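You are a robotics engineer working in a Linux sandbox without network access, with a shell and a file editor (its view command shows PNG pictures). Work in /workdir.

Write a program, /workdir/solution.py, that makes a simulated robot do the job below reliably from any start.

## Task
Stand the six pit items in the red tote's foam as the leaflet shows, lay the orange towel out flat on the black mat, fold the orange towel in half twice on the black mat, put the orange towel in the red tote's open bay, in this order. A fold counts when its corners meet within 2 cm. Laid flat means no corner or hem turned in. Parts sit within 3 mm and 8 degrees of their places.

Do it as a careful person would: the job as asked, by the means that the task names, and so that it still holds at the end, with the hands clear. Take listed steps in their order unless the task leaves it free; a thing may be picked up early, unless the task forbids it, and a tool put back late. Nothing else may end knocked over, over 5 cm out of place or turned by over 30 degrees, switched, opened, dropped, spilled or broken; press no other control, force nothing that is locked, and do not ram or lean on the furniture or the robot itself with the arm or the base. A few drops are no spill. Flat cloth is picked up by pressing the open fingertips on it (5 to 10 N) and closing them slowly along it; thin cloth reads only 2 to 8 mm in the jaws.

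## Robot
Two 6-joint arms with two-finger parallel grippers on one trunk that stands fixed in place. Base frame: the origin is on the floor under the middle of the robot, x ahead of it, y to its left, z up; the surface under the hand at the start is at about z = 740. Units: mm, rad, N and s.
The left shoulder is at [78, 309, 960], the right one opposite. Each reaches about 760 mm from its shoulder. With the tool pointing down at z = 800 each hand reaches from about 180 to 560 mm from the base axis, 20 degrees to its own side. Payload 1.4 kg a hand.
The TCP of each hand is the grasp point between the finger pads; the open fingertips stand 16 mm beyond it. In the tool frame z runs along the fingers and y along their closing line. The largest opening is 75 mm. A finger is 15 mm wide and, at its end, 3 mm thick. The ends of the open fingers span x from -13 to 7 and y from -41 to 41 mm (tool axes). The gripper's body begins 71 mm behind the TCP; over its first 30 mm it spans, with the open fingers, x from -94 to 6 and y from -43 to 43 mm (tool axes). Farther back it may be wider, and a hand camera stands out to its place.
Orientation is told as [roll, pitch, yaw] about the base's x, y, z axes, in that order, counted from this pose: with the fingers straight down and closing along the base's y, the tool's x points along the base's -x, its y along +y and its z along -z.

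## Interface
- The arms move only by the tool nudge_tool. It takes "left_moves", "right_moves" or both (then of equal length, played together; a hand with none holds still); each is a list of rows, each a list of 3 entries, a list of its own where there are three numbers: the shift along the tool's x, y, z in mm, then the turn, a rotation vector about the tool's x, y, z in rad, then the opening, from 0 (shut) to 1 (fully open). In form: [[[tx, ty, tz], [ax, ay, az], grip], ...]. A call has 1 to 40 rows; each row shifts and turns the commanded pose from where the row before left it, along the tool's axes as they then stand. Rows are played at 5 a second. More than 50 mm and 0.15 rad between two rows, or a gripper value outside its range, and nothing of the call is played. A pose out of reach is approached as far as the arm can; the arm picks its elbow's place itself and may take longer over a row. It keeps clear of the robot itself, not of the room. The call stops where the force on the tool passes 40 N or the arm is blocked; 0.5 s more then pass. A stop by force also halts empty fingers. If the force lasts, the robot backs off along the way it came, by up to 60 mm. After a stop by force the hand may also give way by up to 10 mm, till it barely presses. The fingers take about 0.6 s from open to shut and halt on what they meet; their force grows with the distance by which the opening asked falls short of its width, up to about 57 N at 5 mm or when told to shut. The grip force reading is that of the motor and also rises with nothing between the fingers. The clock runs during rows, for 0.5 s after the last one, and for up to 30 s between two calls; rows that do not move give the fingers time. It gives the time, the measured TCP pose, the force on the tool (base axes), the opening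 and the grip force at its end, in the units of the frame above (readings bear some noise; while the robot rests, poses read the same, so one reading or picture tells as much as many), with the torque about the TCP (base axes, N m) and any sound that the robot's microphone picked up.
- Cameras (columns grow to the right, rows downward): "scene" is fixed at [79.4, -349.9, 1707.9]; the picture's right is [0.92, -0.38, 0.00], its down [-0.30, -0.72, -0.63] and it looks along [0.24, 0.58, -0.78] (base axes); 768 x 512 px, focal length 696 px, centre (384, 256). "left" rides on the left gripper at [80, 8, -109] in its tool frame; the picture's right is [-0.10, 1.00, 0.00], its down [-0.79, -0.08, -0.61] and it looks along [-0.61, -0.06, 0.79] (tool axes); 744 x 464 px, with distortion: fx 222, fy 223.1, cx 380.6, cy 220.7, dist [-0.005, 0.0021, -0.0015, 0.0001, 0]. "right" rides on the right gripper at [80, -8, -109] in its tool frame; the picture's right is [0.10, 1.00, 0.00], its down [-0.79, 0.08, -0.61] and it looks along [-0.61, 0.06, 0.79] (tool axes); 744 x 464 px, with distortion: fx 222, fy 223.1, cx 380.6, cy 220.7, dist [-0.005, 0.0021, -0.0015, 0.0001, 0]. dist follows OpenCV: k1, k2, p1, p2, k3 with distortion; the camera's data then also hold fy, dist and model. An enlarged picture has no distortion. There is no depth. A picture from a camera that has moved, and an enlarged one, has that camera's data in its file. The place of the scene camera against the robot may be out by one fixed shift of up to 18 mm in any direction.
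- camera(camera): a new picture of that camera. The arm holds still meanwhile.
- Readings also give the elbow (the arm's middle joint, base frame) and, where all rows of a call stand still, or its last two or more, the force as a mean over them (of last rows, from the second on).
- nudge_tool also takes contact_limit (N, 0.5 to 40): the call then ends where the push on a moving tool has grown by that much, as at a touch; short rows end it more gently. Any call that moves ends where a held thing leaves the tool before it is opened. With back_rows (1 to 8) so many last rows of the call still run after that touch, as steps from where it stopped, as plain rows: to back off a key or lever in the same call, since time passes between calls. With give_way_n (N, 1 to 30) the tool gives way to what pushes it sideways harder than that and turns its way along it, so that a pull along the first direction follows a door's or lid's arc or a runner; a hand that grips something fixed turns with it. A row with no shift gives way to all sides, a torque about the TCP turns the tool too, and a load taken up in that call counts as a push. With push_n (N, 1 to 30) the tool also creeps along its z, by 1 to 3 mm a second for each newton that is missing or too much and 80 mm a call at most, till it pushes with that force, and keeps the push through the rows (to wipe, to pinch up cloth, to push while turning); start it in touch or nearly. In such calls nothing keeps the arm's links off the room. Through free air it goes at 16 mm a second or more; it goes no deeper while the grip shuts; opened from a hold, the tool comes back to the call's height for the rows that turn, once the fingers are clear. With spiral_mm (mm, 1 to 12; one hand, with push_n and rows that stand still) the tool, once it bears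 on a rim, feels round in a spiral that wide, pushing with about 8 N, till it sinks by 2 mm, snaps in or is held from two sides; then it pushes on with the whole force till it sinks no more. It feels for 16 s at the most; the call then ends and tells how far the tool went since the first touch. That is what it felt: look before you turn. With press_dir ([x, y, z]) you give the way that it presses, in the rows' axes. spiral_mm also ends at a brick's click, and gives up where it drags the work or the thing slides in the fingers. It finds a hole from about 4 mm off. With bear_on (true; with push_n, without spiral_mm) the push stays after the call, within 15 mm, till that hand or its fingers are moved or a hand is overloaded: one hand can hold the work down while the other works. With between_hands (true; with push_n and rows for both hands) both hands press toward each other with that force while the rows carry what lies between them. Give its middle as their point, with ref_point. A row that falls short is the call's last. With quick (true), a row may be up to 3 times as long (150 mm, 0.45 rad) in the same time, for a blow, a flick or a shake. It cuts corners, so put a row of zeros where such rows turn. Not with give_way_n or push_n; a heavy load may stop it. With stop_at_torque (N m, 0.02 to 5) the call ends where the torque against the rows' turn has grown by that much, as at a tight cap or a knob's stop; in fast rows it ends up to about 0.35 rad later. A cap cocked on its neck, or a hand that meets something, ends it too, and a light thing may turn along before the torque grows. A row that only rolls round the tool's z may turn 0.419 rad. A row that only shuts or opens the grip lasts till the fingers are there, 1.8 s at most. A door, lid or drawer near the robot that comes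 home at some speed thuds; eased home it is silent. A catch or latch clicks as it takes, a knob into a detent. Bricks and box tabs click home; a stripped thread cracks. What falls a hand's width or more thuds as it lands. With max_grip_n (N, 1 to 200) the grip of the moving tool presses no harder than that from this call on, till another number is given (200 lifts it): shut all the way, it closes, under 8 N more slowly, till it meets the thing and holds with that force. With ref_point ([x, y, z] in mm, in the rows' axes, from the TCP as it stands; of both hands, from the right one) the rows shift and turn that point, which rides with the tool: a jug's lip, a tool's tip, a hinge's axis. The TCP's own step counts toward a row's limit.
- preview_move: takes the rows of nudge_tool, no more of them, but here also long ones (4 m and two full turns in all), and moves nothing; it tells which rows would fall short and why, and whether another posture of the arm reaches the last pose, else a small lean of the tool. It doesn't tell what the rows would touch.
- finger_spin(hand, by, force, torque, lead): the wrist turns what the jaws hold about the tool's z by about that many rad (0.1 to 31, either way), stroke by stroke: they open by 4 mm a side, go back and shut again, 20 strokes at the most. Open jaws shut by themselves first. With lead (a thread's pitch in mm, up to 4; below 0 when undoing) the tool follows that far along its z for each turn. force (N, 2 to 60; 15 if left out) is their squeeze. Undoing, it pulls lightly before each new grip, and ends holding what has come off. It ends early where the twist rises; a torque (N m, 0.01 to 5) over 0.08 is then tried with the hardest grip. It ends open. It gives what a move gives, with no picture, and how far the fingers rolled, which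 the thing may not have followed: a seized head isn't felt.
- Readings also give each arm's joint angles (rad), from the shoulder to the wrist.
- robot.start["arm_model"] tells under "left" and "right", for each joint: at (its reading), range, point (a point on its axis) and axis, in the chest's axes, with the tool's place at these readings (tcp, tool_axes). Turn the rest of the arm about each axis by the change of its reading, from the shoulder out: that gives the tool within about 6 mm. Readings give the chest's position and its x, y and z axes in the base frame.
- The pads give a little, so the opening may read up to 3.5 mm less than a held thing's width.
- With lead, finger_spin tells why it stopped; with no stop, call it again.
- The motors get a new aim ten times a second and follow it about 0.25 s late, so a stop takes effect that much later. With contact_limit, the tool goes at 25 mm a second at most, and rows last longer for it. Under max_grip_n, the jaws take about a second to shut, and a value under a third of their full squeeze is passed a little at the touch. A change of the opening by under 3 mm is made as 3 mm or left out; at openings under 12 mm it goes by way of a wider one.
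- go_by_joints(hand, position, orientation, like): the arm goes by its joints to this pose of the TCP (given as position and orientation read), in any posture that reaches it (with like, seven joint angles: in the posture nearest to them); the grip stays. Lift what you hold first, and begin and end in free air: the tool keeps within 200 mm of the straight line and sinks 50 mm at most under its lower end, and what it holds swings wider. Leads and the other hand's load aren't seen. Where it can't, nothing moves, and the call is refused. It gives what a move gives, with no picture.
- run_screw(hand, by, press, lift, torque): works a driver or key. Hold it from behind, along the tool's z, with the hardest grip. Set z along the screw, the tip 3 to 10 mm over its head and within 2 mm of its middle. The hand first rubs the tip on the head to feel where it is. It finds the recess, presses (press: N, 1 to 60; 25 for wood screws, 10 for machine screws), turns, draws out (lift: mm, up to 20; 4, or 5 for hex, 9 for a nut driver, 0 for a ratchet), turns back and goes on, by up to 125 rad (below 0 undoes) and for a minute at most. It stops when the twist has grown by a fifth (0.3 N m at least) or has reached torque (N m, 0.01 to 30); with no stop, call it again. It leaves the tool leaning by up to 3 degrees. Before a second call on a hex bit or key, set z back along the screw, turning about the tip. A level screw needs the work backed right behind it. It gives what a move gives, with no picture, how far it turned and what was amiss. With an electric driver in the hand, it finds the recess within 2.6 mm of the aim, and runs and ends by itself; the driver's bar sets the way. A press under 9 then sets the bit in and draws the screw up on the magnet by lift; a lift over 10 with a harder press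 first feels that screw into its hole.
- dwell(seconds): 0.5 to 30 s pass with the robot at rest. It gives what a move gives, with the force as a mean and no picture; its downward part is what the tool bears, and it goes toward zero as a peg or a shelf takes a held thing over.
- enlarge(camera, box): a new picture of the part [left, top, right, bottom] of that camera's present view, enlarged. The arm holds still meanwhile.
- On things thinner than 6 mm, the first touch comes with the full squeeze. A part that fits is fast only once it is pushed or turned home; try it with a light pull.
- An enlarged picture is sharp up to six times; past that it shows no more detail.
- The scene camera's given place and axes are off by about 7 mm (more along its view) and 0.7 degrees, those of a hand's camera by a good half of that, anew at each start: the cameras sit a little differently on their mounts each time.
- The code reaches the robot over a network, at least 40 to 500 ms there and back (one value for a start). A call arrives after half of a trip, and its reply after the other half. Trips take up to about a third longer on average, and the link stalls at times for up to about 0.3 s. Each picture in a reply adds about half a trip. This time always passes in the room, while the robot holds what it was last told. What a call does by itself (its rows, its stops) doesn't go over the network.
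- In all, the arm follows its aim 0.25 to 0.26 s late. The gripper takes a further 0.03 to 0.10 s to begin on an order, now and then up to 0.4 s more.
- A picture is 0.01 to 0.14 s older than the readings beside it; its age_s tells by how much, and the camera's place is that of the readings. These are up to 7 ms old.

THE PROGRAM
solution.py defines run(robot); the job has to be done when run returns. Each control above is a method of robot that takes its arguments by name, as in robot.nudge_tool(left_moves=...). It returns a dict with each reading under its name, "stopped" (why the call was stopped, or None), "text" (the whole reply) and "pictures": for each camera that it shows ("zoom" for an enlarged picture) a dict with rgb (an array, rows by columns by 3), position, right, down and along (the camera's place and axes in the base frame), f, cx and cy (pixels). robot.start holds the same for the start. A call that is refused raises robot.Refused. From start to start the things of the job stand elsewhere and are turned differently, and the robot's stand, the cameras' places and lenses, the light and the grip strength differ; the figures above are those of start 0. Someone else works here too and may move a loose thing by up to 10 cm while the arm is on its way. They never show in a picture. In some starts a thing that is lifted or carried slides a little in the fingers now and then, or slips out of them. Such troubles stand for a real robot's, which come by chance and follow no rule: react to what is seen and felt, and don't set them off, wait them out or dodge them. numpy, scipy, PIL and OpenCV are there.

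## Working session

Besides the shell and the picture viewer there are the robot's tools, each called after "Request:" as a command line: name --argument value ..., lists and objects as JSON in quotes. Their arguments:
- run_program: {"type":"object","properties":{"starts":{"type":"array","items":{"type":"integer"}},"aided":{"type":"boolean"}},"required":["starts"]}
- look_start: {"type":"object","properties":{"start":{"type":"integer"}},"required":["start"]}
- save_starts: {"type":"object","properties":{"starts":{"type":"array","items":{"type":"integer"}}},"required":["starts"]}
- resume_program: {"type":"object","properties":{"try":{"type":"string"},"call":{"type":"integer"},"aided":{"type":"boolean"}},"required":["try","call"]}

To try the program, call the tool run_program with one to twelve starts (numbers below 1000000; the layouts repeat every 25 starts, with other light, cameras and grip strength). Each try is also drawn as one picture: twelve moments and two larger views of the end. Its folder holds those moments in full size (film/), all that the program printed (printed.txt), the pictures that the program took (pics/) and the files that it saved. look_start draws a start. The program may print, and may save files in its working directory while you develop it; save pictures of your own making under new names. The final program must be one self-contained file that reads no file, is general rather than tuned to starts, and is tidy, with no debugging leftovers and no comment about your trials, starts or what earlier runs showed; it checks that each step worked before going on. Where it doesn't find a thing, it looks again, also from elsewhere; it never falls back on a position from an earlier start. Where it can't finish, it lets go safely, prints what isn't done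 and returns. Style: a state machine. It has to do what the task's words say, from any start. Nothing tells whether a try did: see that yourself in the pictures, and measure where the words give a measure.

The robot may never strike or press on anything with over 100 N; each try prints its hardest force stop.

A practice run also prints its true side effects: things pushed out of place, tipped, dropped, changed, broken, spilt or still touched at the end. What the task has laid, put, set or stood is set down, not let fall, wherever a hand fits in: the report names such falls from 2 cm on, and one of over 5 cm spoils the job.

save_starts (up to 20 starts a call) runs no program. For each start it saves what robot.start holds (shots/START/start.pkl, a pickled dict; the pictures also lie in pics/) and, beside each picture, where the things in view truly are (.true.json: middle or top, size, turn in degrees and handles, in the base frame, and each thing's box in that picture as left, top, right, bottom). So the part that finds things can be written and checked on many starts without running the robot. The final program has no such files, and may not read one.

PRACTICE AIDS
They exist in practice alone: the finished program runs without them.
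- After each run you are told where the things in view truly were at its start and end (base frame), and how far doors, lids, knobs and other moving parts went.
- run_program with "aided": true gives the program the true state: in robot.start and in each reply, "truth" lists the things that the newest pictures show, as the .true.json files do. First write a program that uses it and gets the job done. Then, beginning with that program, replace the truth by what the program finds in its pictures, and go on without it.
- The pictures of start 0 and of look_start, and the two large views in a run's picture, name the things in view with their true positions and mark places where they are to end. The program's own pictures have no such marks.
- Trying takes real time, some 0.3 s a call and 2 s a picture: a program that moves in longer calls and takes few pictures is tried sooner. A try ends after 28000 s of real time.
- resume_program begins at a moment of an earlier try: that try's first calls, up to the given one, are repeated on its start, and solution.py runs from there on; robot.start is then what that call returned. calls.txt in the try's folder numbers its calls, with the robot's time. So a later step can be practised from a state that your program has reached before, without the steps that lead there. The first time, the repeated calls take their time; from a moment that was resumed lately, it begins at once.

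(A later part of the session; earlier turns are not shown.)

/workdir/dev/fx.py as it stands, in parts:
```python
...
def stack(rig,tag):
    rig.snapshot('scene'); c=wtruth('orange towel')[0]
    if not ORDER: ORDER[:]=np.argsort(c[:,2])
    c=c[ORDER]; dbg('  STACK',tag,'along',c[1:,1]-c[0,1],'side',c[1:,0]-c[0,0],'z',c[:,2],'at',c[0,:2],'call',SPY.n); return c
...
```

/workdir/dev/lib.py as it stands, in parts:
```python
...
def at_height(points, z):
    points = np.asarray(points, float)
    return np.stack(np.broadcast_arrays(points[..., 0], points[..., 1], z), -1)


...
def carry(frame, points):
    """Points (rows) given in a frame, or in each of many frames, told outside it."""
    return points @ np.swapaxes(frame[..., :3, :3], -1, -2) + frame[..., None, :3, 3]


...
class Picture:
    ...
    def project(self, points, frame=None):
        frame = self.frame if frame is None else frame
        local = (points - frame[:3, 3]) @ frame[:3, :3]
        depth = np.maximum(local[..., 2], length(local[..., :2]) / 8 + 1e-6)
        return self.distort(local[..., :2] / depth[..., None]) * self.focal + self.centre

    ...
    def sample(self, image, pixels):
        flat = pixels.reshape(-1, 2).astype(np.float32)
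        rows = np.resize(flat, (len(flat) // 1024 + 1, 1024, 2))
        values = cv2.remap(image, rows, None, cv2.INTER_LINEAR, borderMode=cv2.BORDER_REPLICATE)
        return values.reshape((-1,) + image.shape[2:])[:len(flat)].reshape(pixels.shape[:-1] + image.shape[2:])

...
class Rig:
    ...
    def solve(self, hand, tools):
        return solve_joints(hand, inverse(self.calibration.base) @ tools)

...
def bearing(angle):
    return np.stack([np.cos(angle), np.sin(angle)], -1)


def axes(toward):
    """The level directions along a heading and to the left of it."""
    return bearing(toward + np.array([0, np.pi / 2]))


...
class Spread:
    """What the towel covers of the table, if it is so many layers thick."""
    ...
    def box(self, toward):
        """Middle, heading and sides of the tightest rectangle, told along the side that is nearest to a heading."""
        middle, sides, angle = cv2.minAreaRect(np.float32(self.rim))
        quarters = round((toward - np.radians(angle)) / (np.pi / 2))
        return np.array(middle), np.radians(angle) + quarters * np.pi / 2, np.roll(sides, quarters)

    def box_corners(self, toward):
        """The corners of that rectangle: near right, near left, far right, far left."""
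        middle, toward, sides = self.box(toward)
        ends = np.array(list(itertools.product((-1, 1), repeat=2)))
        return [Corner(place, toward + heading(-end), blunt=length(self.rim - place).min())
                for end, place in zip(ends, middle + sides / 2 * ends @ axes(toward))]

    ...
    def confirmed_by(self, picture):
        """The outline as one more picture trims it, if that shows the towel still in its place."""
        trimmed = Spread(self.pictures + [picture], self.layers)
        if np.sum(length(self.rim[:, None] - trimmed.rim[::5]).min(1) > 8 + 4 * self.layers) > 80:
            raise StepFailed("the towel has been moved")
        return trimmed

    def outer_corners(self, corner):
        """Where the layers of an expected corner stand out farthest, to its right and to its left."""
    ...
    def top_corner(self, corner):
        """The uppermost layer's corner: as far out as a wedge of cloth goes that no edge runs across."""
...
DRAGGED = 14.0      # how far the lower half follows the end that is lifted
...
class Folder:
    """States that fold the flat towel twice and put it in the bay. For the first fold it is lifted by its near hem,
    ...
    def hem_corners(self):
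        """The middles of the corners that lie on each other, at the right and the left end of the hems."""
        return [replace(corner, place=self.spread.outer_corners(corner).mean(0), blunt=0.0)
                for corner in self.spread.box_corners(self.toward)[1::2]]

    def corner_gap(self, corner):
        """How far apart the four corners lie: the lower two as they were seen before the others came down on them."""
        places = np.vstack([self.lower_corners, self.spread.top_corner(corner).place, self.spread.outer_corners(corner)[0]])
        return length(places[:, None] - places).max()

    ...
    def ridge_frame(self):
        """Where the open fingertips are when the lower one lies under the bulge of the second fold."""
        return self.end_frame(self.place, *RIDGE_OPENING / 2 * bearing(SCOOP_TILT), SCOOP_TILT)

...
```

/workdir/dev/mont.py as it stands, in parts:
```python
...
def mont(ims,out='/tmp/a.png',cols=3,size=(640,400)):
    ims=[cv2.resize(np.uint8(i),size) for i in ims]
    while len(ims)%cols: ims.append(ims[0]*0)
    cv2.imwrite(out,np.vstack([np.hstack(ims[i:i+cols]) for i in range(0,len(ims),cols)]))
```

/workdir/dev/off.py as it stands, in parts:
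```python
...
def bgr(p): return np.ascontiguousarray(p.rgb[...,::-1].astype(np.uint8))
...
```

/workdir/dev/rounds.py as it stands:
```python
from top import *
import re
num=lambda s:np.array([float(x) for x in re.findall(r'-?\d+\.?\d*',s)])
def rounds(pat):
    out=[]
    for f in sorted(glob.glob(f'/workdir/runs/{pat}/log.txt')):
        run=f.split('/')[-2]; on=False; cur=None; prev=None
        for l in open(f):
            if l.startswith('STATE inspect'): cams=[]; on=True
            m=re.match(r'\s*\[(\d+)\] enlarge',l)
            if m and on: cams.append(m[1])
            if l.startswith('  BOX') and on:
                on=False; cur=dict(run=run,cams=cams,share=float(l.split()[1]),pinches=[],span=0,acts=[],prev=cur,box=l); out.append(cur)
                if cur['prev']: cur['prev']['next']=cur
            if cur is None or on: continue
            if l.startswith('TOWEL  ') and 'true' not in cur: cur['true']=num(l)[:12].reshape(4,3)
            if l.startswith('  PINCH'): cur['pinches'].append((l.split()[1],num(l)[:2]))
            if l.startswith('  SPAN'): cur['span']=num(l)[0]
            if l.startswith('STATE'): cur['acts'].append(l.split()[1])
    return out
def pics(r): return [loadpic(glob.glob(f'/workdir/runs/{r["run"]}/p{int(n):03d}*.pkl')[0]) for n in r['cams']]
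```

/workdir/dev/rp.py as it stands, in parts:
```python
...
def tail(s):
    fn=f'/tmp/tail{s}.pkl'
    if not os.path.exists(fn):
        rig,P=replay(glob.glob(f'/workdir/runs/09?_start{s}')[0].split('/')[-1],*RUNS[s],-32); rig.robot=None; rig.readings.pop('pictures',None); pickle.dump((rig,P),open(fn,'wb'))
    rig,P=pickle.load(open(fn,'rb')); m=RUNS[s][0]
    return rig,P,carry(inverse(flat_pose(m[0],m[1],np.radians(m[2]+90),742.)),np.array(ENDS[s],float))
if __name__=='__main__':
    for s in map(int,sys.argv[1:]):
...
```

```bash
cd /workdir/dev; cat > t_v.py <<'EOF'
from rp import *
SEQ={234:([769,773],776,[783,785,787],[795,798],813,[819,823]),230:([604,607],609,[617,619,621],[627,630],644,[651,654,657]),231:([664,668],671,[679,681,683],[691,694],707,[713,717]),232:([472,475],477,[486,488,490],[498,501],514,[520,523]),233:([431,434],436,[443,446,448],[456,459],474,[480,483]),235:([594,597],599,[607,609,611],[620,623],637,[643,648]),236:([799],801,[809,811,813],[820,823],835,[842,845,850]),225:([404],406,[415,417,419],[426,429],441,[447,450]),226:([805,808],811,[818,820,822],[830,833],846,[853,856]),227:([550,553],555,[563,565,567],[575,578],593,[599,602]),228:([480,483],485,[492,494,496],[505,508],521,[527,531]),229:([517,520],523,[531,533,535],[542,545,548],562,[568,571])}
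def flat(p,c,z,r=45,px=4):
    g=np.stack(np.meshgrid(np.arange(-r,r,1/px),np.arange(-r,r,1/px),indexing='ij'),-1)*-1+c
    im=np.ascontiguousarray(np.uint8(p.sample(p.rgb,p.project(at_height(g,z)))[...,::-1]))
    return im,lambda q,col:cv2.circle(im,tuple(int(v) for v in ((r-(np.array(q)[:2]-c))*px)[::-1]),4,col,-1)
if __name__=='__main__':
  ims=[]
  for s in sorted(SEQ):
    rig,P,E=tail(s); f1,hv,land,f2,rg,bay=SEQ[s]; F=Folder(rig); F.folds=1
    F.spread=Spread([P[n] for n in f1],2); F.place,F.toward,sides=F.spread.box(np.pi/2); A=axes(F.toward)
    corner,mate=F.hem_corners(); F.mate=replace(mate,place=mate.place-DRAGGED*bearing(F.toward))
    for n in land:
        lc=Spread([P[n]],2).outer_corners(F.mate); F.mate=replace(F.mate,place=lc.mean(0))
    F.lower_corners=lc; F.folds=2; F.spread=S=Spread([P[n] for n in f2],4); pl,tw,sd=S.box(np.pi/2); c=S.box_corners(tw)[3]
    o=lc.mean(0); top=S.top_corner(c).place; oc=S.outer_corners(c); r=lambda x:((np.array(x)-o)@A.T).round(0).astype(int).tolist()
    E=E[E[:,2].argsort()]; 
    print(s,'f1',sides.round(0),'f2',sd.round(0),'gap %.1f'%F.corner_gap(c),'low',r(lc),'top',r(top),'out',r(oc),'| end',((E[:,:2]-E[:2,:2].mean(0))@axes(np.pi/2).T).round(0).astype(int).tolist())
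    im,dot=flat(P[f2[-1]],o,15.); [dot(x,(255,0,0)) for x in lc]; dot(top,(0,255,0)); [dot(x,(0,0,255)) for x in oc]; cv2.putText(im,str(s),(5,20),0,.7,(255,255,255),2); ims.append(im)
  mont(ims,cols=4,size=(360,360))
EOF
python3 t_v.py
```

```text
225 f1 [405. 140.] f2 [205. 142.] gap 15.0 low [[0, 0], [0, 0]] top [2, -1] out [[13, -7], [10, -4]] | end [[1, -1], [-1, 1], [7, -12], [-9, -2]]
226 f1 [401. 141.] f2 [197. 141.] gap 5.8 low [[0, 0], [0, 0]] top [3, 5] out [[2, 4], [2, 4]] | end [[-2, 2], [2, -2], [0, 3], [-4, 5]]
227 f1 [398. 139.] f2 [203. 143.] gap 11.8 low [[1, -1], [-1, 1]] top [5, 3] out [[11, -3], [2, 5]] | end [[-2, -1], [2, 1], [6, -5], [-6, -2]]
228 f1 [398. 141.] f2 [199. 143.] gap 10.5 low [[1, -1], [-1, 1]] top [-2, 3] out [[4, -5], [-2, 2]] | end [[0, 0], [0, 0], [0, -6], [-10, 3]]
229 f1 [401. 141.] f2 [200. 144.] gap 13.4 low [[4, -5], [-4, 5]] top [5, 0] out [[6, -1], [4, 1]] | end [[0, 3], [0, -3], [-2, -6], [-4, -1]]
230 f1 [401. 140.] f2 [202. 144.] gap 8.7 low [[2, -4], [-2, 4]] top [0, 4] out [[5, 0], [-1, 4]] | end [[-2, 1], [2, -1], [4, -3], [-2, 0]]
231 f1 [400. 137.] f2 [206. 143.] gap 9.8 low [[2, -2], [-2, 2]] top [-2, 6] out [[2, -3], [0, 0]] | end [[-2, 1], [2, -1], [0, -5], [-7, 0]]
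232 f1 [392. 145.] f2 [201. 141.] gap 13.7 low [[1, -1], [-1, 1]] top [9, 4] out [[13, 2], [12, 4]] | end [[-2, 1], [2, -1], [3, 4], [-6, 6]]
233 f1 [403. 143.] f2 [198. 139.] gap 16.4 low [[3, -4], [-3, 4]] top [4, 9] out [[13, 5], [13, 6]] | end [[-2, 1], [2, -1], [4, 6], [-10, 9]]
234 f1 [404. 135.] f2 [202. 135.] gap 9.7 low [[1, -1], [-1, 1]] top [0, 1] out [[8, -3], [8, -2]] | end [[-1, -1], [1, 1], [-25, -1], [-13, -4]]
235 f1 [403. 142.] f2 [201. 146.] gap 13.2 low [[1, -1], [-1, 1]] top [10, -2] out [[12, -2], [9, 3]] | end [[-2, 1], [2, -1], [-4, 6], [-4, 2]]
236 f1 [403. 142.] f2 [193. 149.] gap 10.3 low [[1, -1], [-1, 1]] top [-7, 7] out [[-6, 6], [-35, 21]] | end [[-4, 1], [4, -1], [-19, 25], [-11, 11]]
```

View /tmp/a.png

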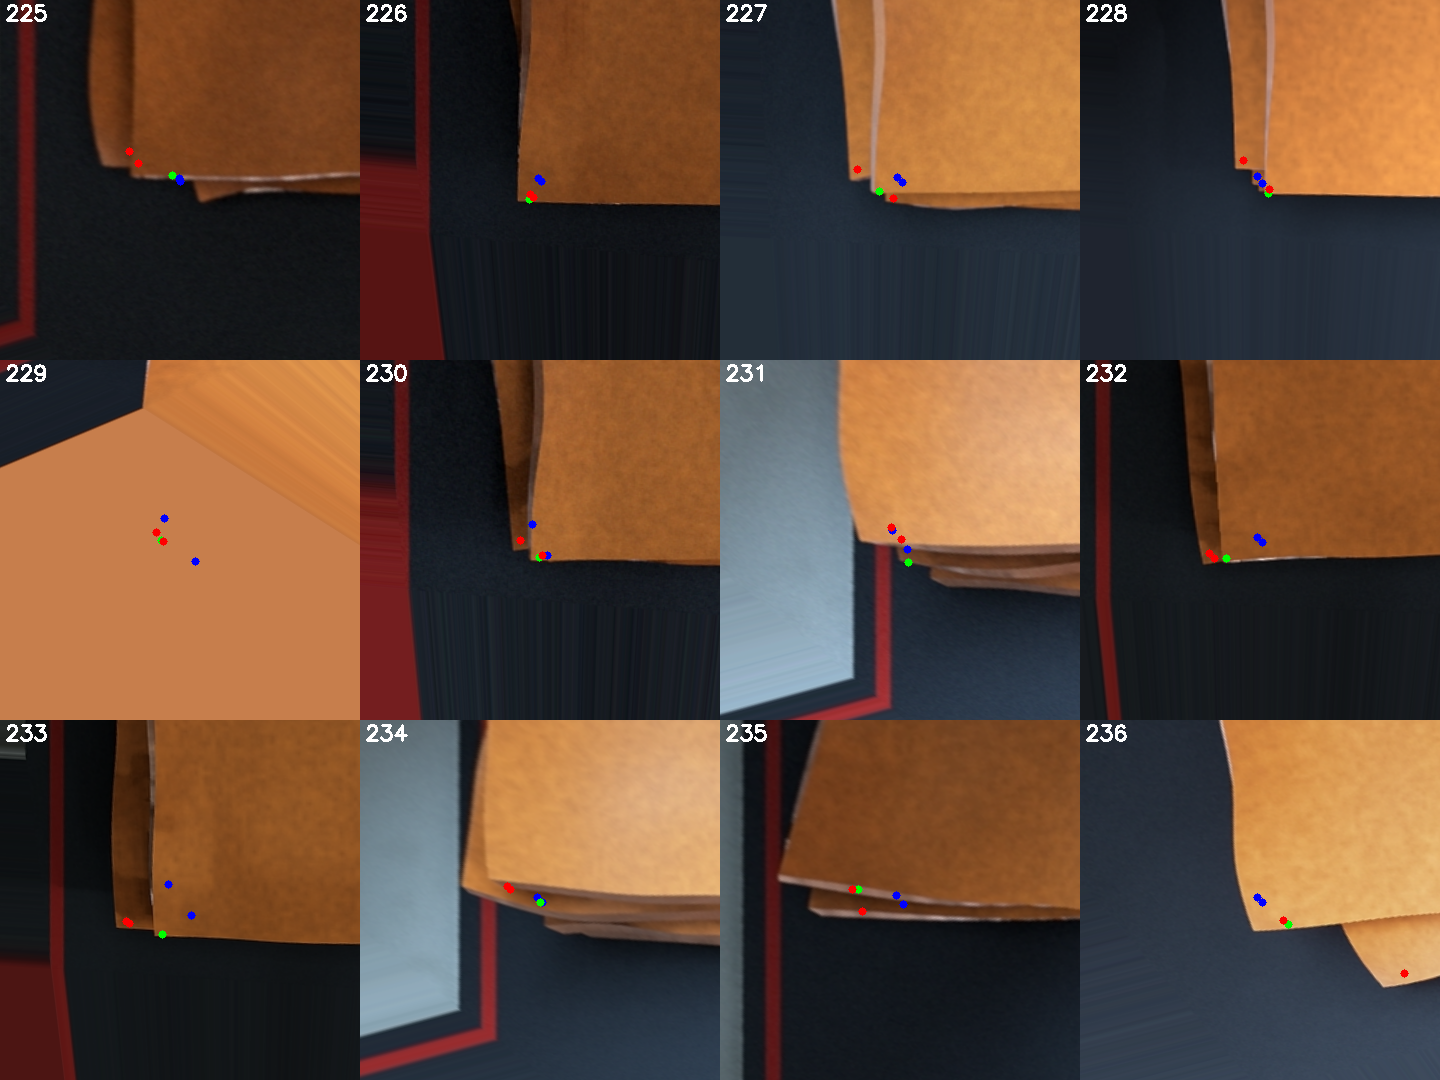

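```bash
cd /workdir/dev; grep -l "corner_gap\|top_corner" *.py | head; cat t_f3.py | head -60; cat t_rg2.py | head -50
```

```text
e91.py
lib.py
t_chk.py
t_top.py
t_top2.py
t_v.py
ttrace.py
from off import *
import re
def pk(f,n): return pickle.load(open(glob.glob(f[:-7]+f'p{int(n):03d}_*')[0],'rb'))
for f in sorted(sum((glob.glob(f'/workdir/runs/{p}/log.txt') for p in sys.argv[1:]),[])):
    L=open(f).read(); run=f.split('/')[-2]
    for m in re.finditer(r'  PINCH (\w+) \[([^\n]*?)\][^\n]*?closing (\S+) lean (\S+) width (\S+)[^\n]*\nSTATE carry_over[^\n]*\n(.*?)STATE (\w+)(.*?)GAP',L,re.S):
        if m[7]!='check_folds': continue
        h=m[1]; b=m[6]; g=np.array([float(x) for x in m[2].split()])
        d0=pk(f,re.findall(r'\[(\d+)\] camera',L[:m.start()])[-1]); T0=wt(d0['truth'],'orange towel')
        R=np.argsort(T0[:,1])[:2]; Lf=np.argsort(T0[:,1])[2:]
        d=pk(f,re.findall(r'\[(\d+)\] camera',b)[-1]); T1=wt(d['truth'],'orange towel'); T2=wt(pk(f,re.findall(r'\[(\d+)\] camera',m[8])[-1])['truth'],'orange towel')
        o=[*Lf[np.argsort(T2[Lf,2])],*R[np.argsort(T2[R,2])]]; T0,T1,T2=T0[o],T1[o],T2[o]
        ls=b.split('\n'); i=max(k for k,l in enumerate(ls) if '] camera' in l); pos=lambda l:carry(d['base'],np.array([eval(re.search(r' p(\[.*?\])',l)[1])]))[0]
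        T=d['tools'][h]; off=T[:3,3]+16*T[:3,2]-pos([l for l in ls[:i] if 'nudge' in l][-1])
        nd=[l for l in ls[i:] if 'nudge' in l]; k=[j for j,l in enumerate(nd) if float(re.search(r' w(\S+)',l)[1])>20][0]; tip=pos(nd[k-1])+off; out=pos(nd[k])+off
        I=lambda v:'(%3d,%3d)'%tuple(np.round(v[:2]))
        print(run[1:3],run[9:].ljust(3),h[0],'cl%4d ln%3d w%4.1f'%(float(m[3])%180-90,float(m[4]),float(m[5])),'pinch-c2,c3',I(g-T0[2,:2]),I(g-T0[3,:2]),'z(%5.2f,%5.2f)'%tuple(T[:2,2]),'tip-c0',I(tip-T2[0]),'z%d'%tip[2],'out',I(out-tip),'c2,c3-tip',I(T2[2]-tip),I(T2[3]-tip),'c0 moved',I(T2[0]-T1[0]),'c1',I(T2[1]-T2[0]))
from off import *
import re
for f in sorted(sum((glob.glob(f'/workdir/runs/{p}/log.txt') for p in sys.argv[1:]),[])):
    L=open(f).read(); run=f.split('/')[-2]
    for m in re.finditer(r'STATE take_ridge.*?\n(.*?)  PINCH (\w+) \[(.*?)\].*?lean (\S+) width (\S+)',L,re.S):
        b=m[1]; n=re.findall(r'\[(\d+)\] camera',b)[-1]; d=pickle.load(open(glob.glob(f[:-7]+f'p{int(n):03d}_*')[0],'rb')); g=np.array([float(x) for x in m[3].split()])
        ls=b.split('\n'); i=max(k for k,l in enumerate(ls) if '] camera' in l); pos=lambda l:carry(d['base'],np.array([eval(re.search(r' p(\[.*?\])',l)[1])]))[0]
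        last=[l for l in ls[:i] if 'nudge' in l][-1]; T=d['tools'][m[2]]; off=T[:3,3]-pos(last)
        low=min((T[:3,:3]@[0,s*27.5,16] for s in(1,-1)),key=lambda v:v[2]); o=[]
        for l in [l for l in ls[i:] if 'nudge' in l][-9:-1]:
            w=float(re.search(r' w(\S+)',l)[1]); lw=min((T[:3,:3]@[0,s*w/2,16] for s in(1,-1)),key=lambda v:v[2]); p=pos(l)+off+lw
            o.append('%3.0f,%2.0f%s'%(p[1]-g[1],p[2],' STOP' if 'stopped' in l else ''))
        print(run[:3],run[9:],m[2][0],'w',m[5],'lean',m[4],'tilt %.0f'%np.degrees(np.arctan2(T[1,2],-T[2,2])),' | '.join(o))
```

```bash
cd /workdir/dev; cat t_chk.py; cat t_st.py; python3 t_st.py '08[789]*' '09[01]*' | cut -c1-200
```

```text
from rounds import *
cs=pickle.load(open('top.pkl','rb')); last=None; out=[]
for c in cs:
    if c['k']=='land': land=c
    if c['k']!='f2' or last is land or c['tag'][:2] not in('90','89'): continue
    last=land; s=Spread([loadpic(x) for x in c['fs']],4); corner=s.box_corners(c['to'])[3]
    class F: pass
    f=F(); f.spread=s; g=Corner(land['C'][:,:2].mean(0)+[6,-6],corner.inward); f.lower_corners=Spread([loadpic(x) for x in land['fs']],2).outer_corners(g)
    C=c['C']; out.append((int(length(C[:,None,:2]-C[:,:2]).max()),int(Folder.corner_gap(f,corner)),c['tag'],(f.lower_corners.mean(0)-land['C'][:,:2].mean(0)).round().astype(int).tolist()))
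print(sorted(out))
from off import *
import re
ims=[]
for f in sorted(sum((glob.glob(f'/workdir/runs/{p}/log.txt') for p in sys.argv[1:]),[])):
    L=open(f).read(); run=f.split('/')[-2]; fn=lambda n:glob.glob(f[:-7]+f'p{int(n):03d}_*')[0]; pk=lambda n:pickle.load(open(fn(n),'rb'))
    for m in re.finditer(r'  PINCH (\w+) [^\n]*width (\S+)[^\n]*\nSTATE draw_into_bay(.*?)STATE check_bay(.*?)BOX',L,re.S):
        ns=[re.findall(r'\[(\d+)\] camera',L[:m.start()])[-1],re.findall(r'\[(\d+)\] camera',m[3])[0],re.findall(r'\[(\d+)\] enlarge',m[4])[0]]
        Ts=[wt(pk(n)['truth'],'orange towel') for n in ns]
        if any(T is None for T in Ts): continue
        o=np.argsort(Ts[2][:,2]); print(run[1:3],run[9:],m[1][0],m[2],*[(T[o[1:],1]-T[o[0],1]).round().astype(int) for T in Ts])
        if run[:3]=='091':
            for n in ns[1:]:
                im=cv2.resize(np.ascontiguousarray(np.uint8(loadpic(fn(n)).rgb)[...,::-1]),(744,464)); cv2.putText(im,run[9:]+' w'+m[2],(5,40),0,1.4,(0,255,0),3); ims.append(im)
mont(ims,6,'/tmp/m.png',0.36)
87 126 r 9.3 [ 3  8 -1] [ 3  7 -4] [  2   3 -11]
87 143 r 7.0 [17 12 16] [29 20 29] [33 20 31]
89 150 r 6.0 [ 5 13  5] [ 5 12  2] [ 6 11  4]
89 151 r 8.3 [ 4  7 -3] [ 4  8 -3] [ 5 10  0]
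89 153 r 4.2 [ 4 -3 -4] [  4  -3 -13] [  1  -3 -16]
89 154 l 5.1 [  5 -15  -6] [  6 -16 -10] [ 12 -11  -7]
89 156 r 8.5 [  7  -6 -13] [  8  -6 -14] [ 10  -4 -11]
89 159 r 8.7 [6 7 0] [ 6  8 -4] [ 5  8 -4]
89 162 r 4.0 [-2  0 -7] [ -2   1 -13] [  2   4 -10]
89 163 r 5.5 [-18  -1  -2] [-21  -1  -6] [-17   1  -6]
89 164 r 8.0 [-2  0 -7] [-2 -1 -9] [ 0  1 -7]
90 175 l 2.3 [15 14 19] [16 16 14] [15 15  2]
90 177 r 8.8 [ 7  0 -3] [ 8  0 -5] [ 7  1 -2]
90 178 r 9.8 [ 7 -1 -5] [ 6 -1 -6] [ 6  1 -5]
90 179 l 3.0 [12  8 11] [12  7  6] [9 9 7]
90 181 r 8.8 [ 13 -11  -6] [ 15 -13  -8] [ 16 -15 -11]
90 188 r 8.4 [8 7 1] [8 6 0] [ 4  2 -4]
90 193 r 7.6 [  6  -4 -10] [  6  -3 -11] [  2  -4 -13]
90 197 r 9.1 [6 0 3] [6 0 3] [6 1 4]
91 200 l 7.6 [ 6 12  2] [ 7  9 -8] [ 3  6 -8]
91 201 r 7.0 [ 8 10  1] [  8   9 -13] [  4   5 -13]
91 202 r 4.7 [  4  -4 -10] [  3 -11 -21] [  3 -13 -20]
91 203 r 8.6 [ 5  5 -1] [ 5  5 -6] [ 3  3 -7]
91 204 l 8.2 [ 5 -7 -6] [  6  -9 -11] [  3 -15 -15]
91 204 l 3.2 [14 17  0] [16 21 16] [40 50 23]
91 206 r 9.6 [ 8  0 -5] [10 -4 -8] [11 -6 -8]
91 214 r 8.6 [-1  2 -7] [ 0  3 -8] [ 2  2 -8]
91 215 r 9.0 [-5 13 -3] [-4 12 -7] [ 0 14 -1]
91 216 r 6.9 [4 8 0] [  4   6 -14] [  1   3 -18]
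91 220 r 7.8 [ 4 10 -4] [ 4  9 -6] [ 6 11 -6]Traceback (most recent call last):
  File "/workdir/dev/t_st.py", line 14, in <module>
    mont(ims,6,'/tmp/m.png',0.36)
    ~~~~^^^^^^^^^^^^^^^^^^^^^^^^^
  File "/workdir/dev/mont.py", line 3, in mont
    ims=[cv2.resize(np.uint8(i),size) for i in ims]
         ~~~~~~~~~~^^^^^^^^^^^^^^^^^^
cv2.error: OpenCV(4.12.0) :-1: error: (-5:Bad argument) in function 'resize'
> Overload resolution failed:
>  - Can't parse 'dsize'. Input argument doesn't provide sequence protocol
>  - Can't parse 'dsize'. Input argument doesn't provide sequence protocol
```

```bash
cd /workdir/dev; python3 t_rg2.py '08[789]*' '09[01]*' | cut -c1-200; python3 - <<'EOF'
from t_v import *
ims=[]
for s in sorted(SEQ):
    rig,P,E=tail(s); im=bgr(P[SEQ[s][4]])[40:300,230:570].copy(); cv2.putText(im,str(s),(5,20),0,.7,(0,255,0),2); ims.append(im)
    L=[l.split() for l in open(f'/workdir/runs/092_start{s}/calls.txt')]; L=[l for l in L if l[0].isdigit()]
    i=[k for k,l in enumerate(L) if l[3]=='camera' and L[min(k+1,len(L)-1)][3]!='enlarge'][-2:]
    print(s,[round(float(L[k][1])-float(L[k-1][1]),1) for k in range(i[0]+1,i[1])])
mont(ims,cols=4,size=(476,364))
EOF
```

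```text
087 126 r w 9.3 lean 0.0 tilt 60 -34,29 | -36,22 | -37, 2 | -11, 3 |  -1, 7
087 143 r w 7.0 lean 6.0 tilt 61 -33,31 | -35,24 | -36,22 | -35, 3 STOP | -36, 4 STOP |  -7,10 |  -3,15
089 150 r w 6.0 lean 12.0 tilt 61 -32,28 | -33,25 | -34,23 | -32, 5 | -16, 6 STOP | -13,10
089 151 r w 0.0 lean 0.0 tilt 61 -34,29 | -34,23 | -35, 4 STOP | -34, 3 | -33, 4 STOP | -32,10
089 151 r w 0.0 lean 0.0 tilt 59 -36,25 | -36,23 | -34, 4 | -28, 4 STOP | -24,11
089 151 r w 8.3 lean 0.0 tilt 60 -35,25 | -34,27 | -35,20 | -34, 3 | -18, 5 STOP | -15,13
089 153 r w 4.2 lean 0.0 tilt 60 -33,26 | -33,25 | -35,21 | -35, 3 | -23, 4 STOP | -19,13
089 154 l w 5.1 lean 12.0 tilt 61 -36,25 | -35,21 | -35, 3 | -26, 4 STOP | -25, 7
089 156 r w 8.5 lean -3.0 tilt 61 -33,25 | -35,22 | -34, 3 | -20, 4 STOP | -17,12
089 159 r w 0.0 lean -3.0 tilt 62 -34,24 | -34, 3 | -30, 3 STOP | -28, 9
089 159 r w 0.0 lean -3.0 tilt 61 -37,23 | -37,22 | -35, 3 | -32, 4 STOP | -31, 9
089 159 r w 8.7 lean -3.0 tilt 61 -37,23 | -36,20 | -36,20 | -33, 4 |   3, 4 |  11, 7
089 162 r w 4.0 lean 6.0 tilt 61 -36,24 | -34, 5 | -25, 6 STOP | -20,15
089 163 r w 0.0 lean 0.0 tilt 61 -35,24 | -36, 2 | -34, 3 STOP | -33, 6
089 163 r w 5.5 lean 0.0 tilt 61 -40,20 | -36,23 | -35, 2 | -25, 3 STOP | -24, 9
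089 164 r w 8.0 lean 0.0 tilt 60 -35,27 | -34,25 | -35,22 | -35, 3 | -13, 4 |   1, 7
090 175 l w 2.3 lean 12.0 tilt 59 -37,24 | -36, 3 | -29, 3 STOP | -26, 7
090 177 r w 8.8 lean 0.0 tilt 59 -37,27 | -36,24 | -36,23 | -37, 4 STOP | -37, 4 STOP |  -4, 4 |   5,11
090 178 r w 9.8 lean -3.0 tilt 59 -37,27 | -36,18 | -36,21 | -34, 4 STOP | -34, 4 |  -7, 4 |   4, 7
090 179 l w 3.0 lean 12.0 tilt 60 -35,24 | -35, 3 | -22, 3 STOP | -19, 8
090 181 r w 8.8 lean -3.0 tilt 61 -31,25 | -32,24 | -33,22 | -35, 3 |   1, 3 |   5, 5 STOP
090 188 r w 8.4 lean 0.0 tilt 60 -37,24 | -38,21 | -36,22 | -36, 2 |  -2, 2 |  10, 7
090 193 r w 7.6 lean 6.0 tilt 60 -34,30 | -35,25 | -36,20 | -36, 2 |  -9, 3 |   5,10
090 195 r w 4.8 lean 0.0 tilt 60 -36,25 | -35,23 | -35,23 | -36, 3 | -21, 4 STOP | -18,12
090 197 r w 9.1 lean -3.0 tilt 60 -36,26 | -34,26 | -35,25 | -36, 4 | -10, 3 |   5, 5
091 200 l w 7.6 lean 12.0 tilt 59 -36,22 | -36, 4 | -34, 4 STOP | -35,12 | -19, 3 STOP | -34,19 | -13, 3 STOP | -11, 8
091 201 r w 7.0 lean -3.0 tilt 60 -35,21 | -37, 3 | -23, 4 STOP | -38, 4 | -19, 4 STOP | -37,14 | -15, 4 STOP | -10,14
091 202 r w 4.7 lean 0.0 tilt 60 -37,20 | -36, 4 | -24, 5 STOP | -34, 4 | -21, 5 STOP | -33, 6 | -20, 5 STOP | -14,17
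091 203 r w 8.6 lean 0.0 tilt 60 -36,24 | -36,21 | -34, 3 | -17, 4 STOP | -34, 4 | -10, 4 STOP |  -5,13
091 204 l w 8.2 lean 12.0 tilt 59 -37,24 | -36,22 | -35, 4 | -34, 3 STOP | -33,12 | -12, 3 STOP |  -8, 9
091 204 l w 0.0 lean 24.0 tilt -17 -33,30 | -34,29 | -36,28 | -35,23 | -42,13 | -30,11 | -29, 4 | -20, 1
091 204 l w 0.0 lean 22.0 tilt 6 -31,29 | -32,29 | -35,27 | -30,24 | -35,28 | -30,25 | -34,28 | -30,25
091 204 l w 3.2 lean 22.0 tilt -1 -34,28 | -34,28 | -35,28 | -35,30 STOP |  -3,16 |  -0,34
091 206 r w 9.6 lean -3.0 tilt 62 -37,20 | -35,22 | -33, 4 STOP | -32, 4 |  -3, 5 STOP |  -0,16
091 214 r w 8.6 lean 3.0 tilt 59 -34,32 | -39,16 | -36,22 | -36, 4 |  -7, 4 |   5, 9
091 215 r w 9.0 lean 6.0 tilt 58 -40,20 | -36,21 | -35, 4 |  -4, 5 |   8, 8
091 216 r w 6.9 lean -3.0 tilt 60 -36,23 | -35, 3 | -23, 5 STOP | -35, 5 | -14, 5 STOP | -35,14 |  -1, 4 |   7, 8
091 220 r w 0.0 lean 3.0 tilt 60 -36,23 | -35, 2 | -31, 3 STOP | -38, 5 | -26, 2 STOP | -39,15 | -22, 3 STOP
091 220 r w 7.8 lean 3.0 tilt 60 -36,22 | -36, 3 | -31, 4 STOP | -33,16 | -13, 4 STOP |  -8,12
225 [1.5, 2.1, 2.6, 3.1, 1.8, 3.9]
226 [1.5, 1.0, 1.5, 2.4, 3.0, 1.5, 3.8]
227 [1.3, 1.0, 1.0, 1.5, 2.4, 2.8, 1.6, 3.7]
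228 [1.7, 1.1, 1.7, 2.5, 3.1, 1.7, 3.8]
229 [1.4, 1.1, 1.0, 1.7, 2.3, 3.0, 1.7, 4.0]
230 [1.2, 1.0, 1.0, 1.6, 2.4, 2.9, 1.6, 4.1]
231 [2.0, 1.9, 2.4, 3.2, 1.8, 4.4]
232 [1.4, 1.8, 2.2, 3.0, 1.5, 3.8]
233 [1.8, 1.2, 1.2, 2.0, 2.6, 3.0, 1.8, 4.1]
234 [1.2, 1.0, 1.9, 1.2, 2.4, 3.0, 1.5, 4.3]
235 [1.3, 1.0, 0.9, 1.6, 1.7, 2.1, 2.9, 1.6, 3.8]
236 [1.4, 1.0, 1.6, 2.6, 2.8, 1.6, 3.5]
```

View /tmp/a.png

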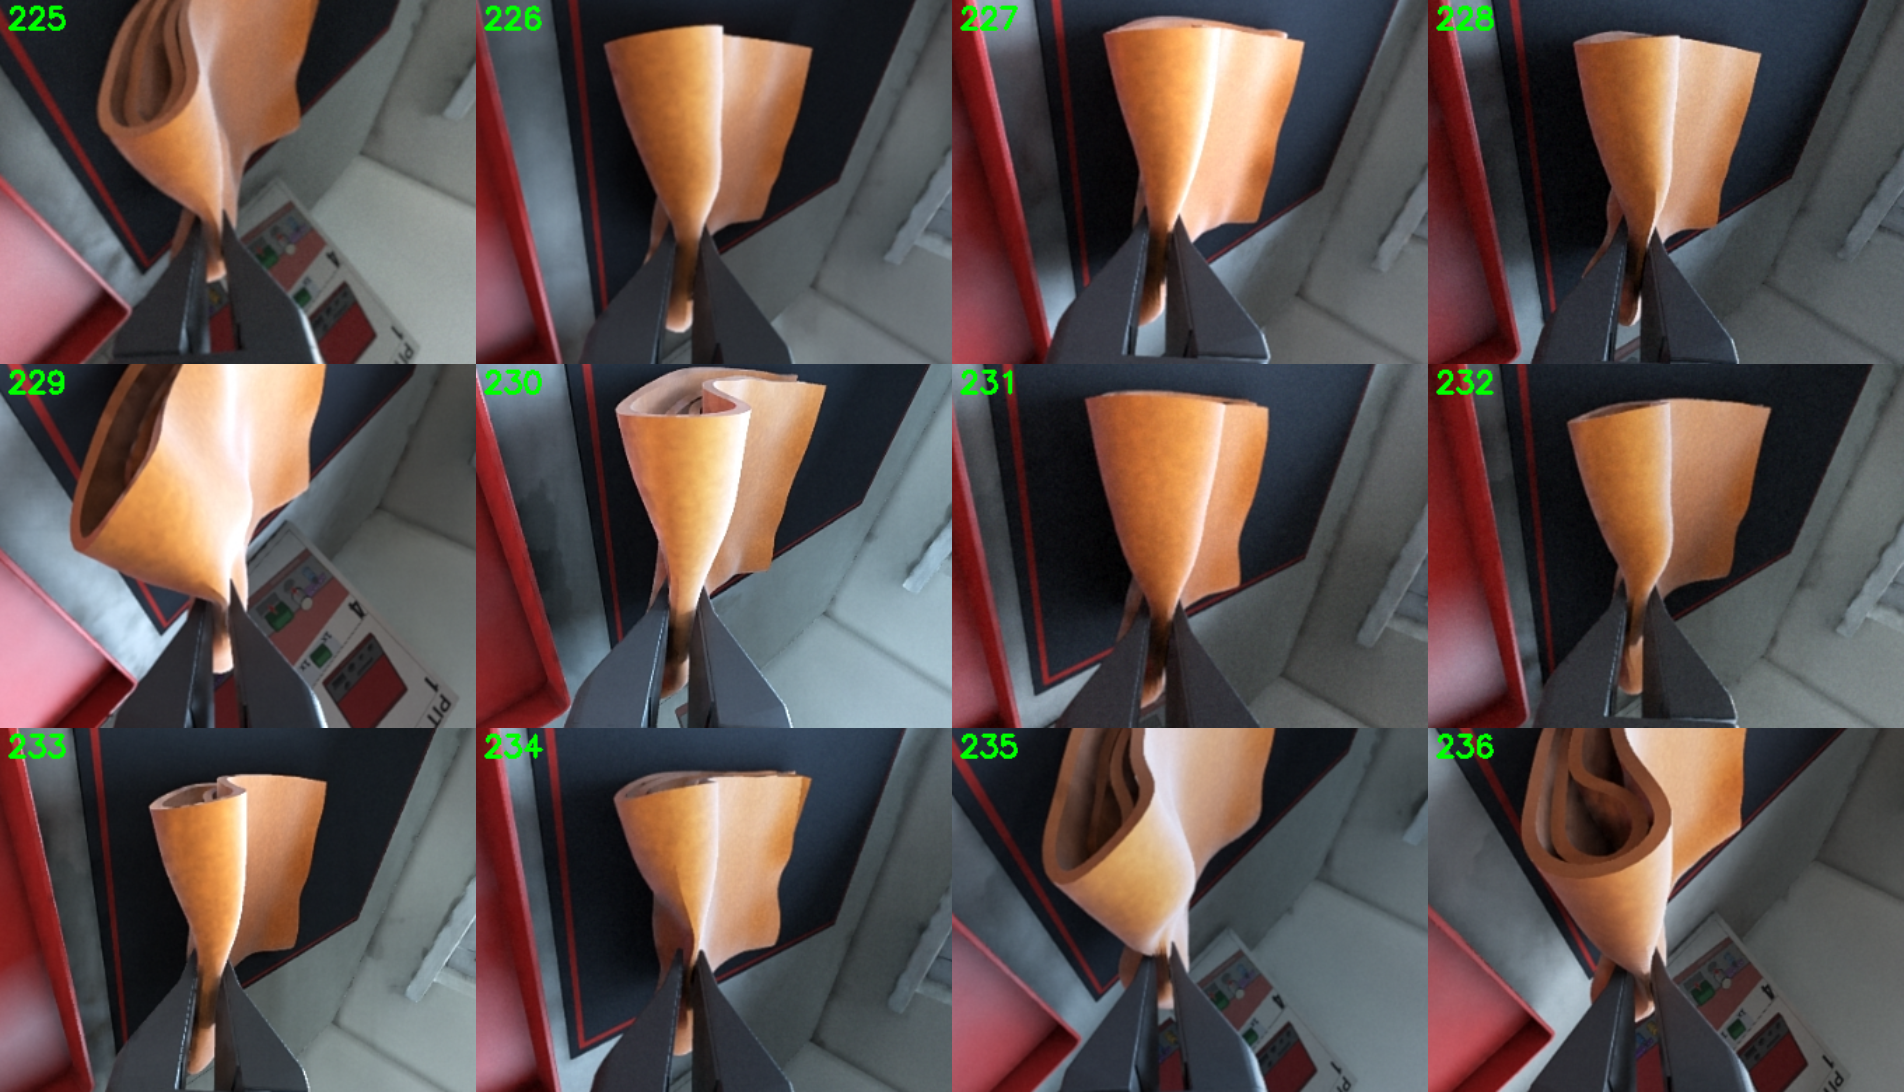

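```bash
cd /workdir/dev; python3 - <<'EOF'
from t_v import *
ims=[]
for s in (234,231,235,232):
    rig,P,E=tail(s); ks=sorted(P); i=ks.index(SEQ[s][4])
    S=Spread([P[n] for n in SEQ[s][3]],4); F=Folder(rig); F.place,F.toward,_=S.box(np.pi/2); F.spread=S.confirmed_by(P[ks[i-2]]); g=F.ridge_frame()
    T=P[ks[i-1]].tool; lo=min(carry(T,np.array([[0,27.5,16],[0,-27.5,16]])),key=lambda v:v[2])
    print(s,'goal',g[:3,3].round(1),'box',F.spread.box(np.pi/2),'low finger',lo.round(1),'z',T[:3,2].round(2),'y',T[:3,1].round(2), 'q',rig.solve(P[ks[i]].camera,T)[0].round(2))
    for n in ks[i-2:i+1]:
        im=bgr(P[n])
        if n!=ks[i]:
            for px in P[n].project(at_height(F.spread.rim[::8],12.)): cv2.circle(im,tuple(np.int32(px).tolist()),1,(0,255,0),-1)
        im=im[60:330,200:600].copy(); cv2.putText(im,f'{s} {n}',(5,20),0,.6,(0,255,0),2); ims.append(im)
mont(ims,cols=3,size=(620,418))
EOF
```

```text
234 goal [-45.7  15.   23.9] box (array([-39.91880798,  99.08706665]), np.float64(1.489355129605565), array([197.97225952, 132.87272644])) low finger [-46.3 -14.2  34.3] z [-0.04  0.88 -0.48] y [0.03 0.48 0.88] q [ 0.48  0.91  1.82 -0.63  1.26  1.44]
231 goal [-25.   22.8  23.9] box (array([-17.95606613, 107.92563629]), np.float64(1.4835379868365048), array([204.85728455, 141.56283569])) low finger [-20.   -7.9  50.7] z [-0.01  0.88 -0.47] y [0.02 0.47 0.88] q [ 0.44  0.87  1.8  -0.59  1.25  1.42]
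235 goal [-6.2  1.3 23.9] box (array([-2.14312744, 86.61686707]), np.float64(1.5337841134391388), array([198.7000885 , 143.62854004])) low finger [-10.4 -37.4  39.3] z [ 0.46  0.75 -0.47] y [0.06 0.5  0.86] q [ 0.23  0.48  2.51 -0.36  2.57 -0.38]
232 goal [ 5.2 16.5 23.9] box (array([-0.2012825 , 97.39704132]), np.float64(1.637826926299214), array([200.24507141, 141.44262695])) low finger [  5.5 -19.5  50.2] z [-0.05  0.86 -0.51] y [-0.05  0.51  0.86] q [0.61 1.07 1.25 0.09 0.75 0.87]
```

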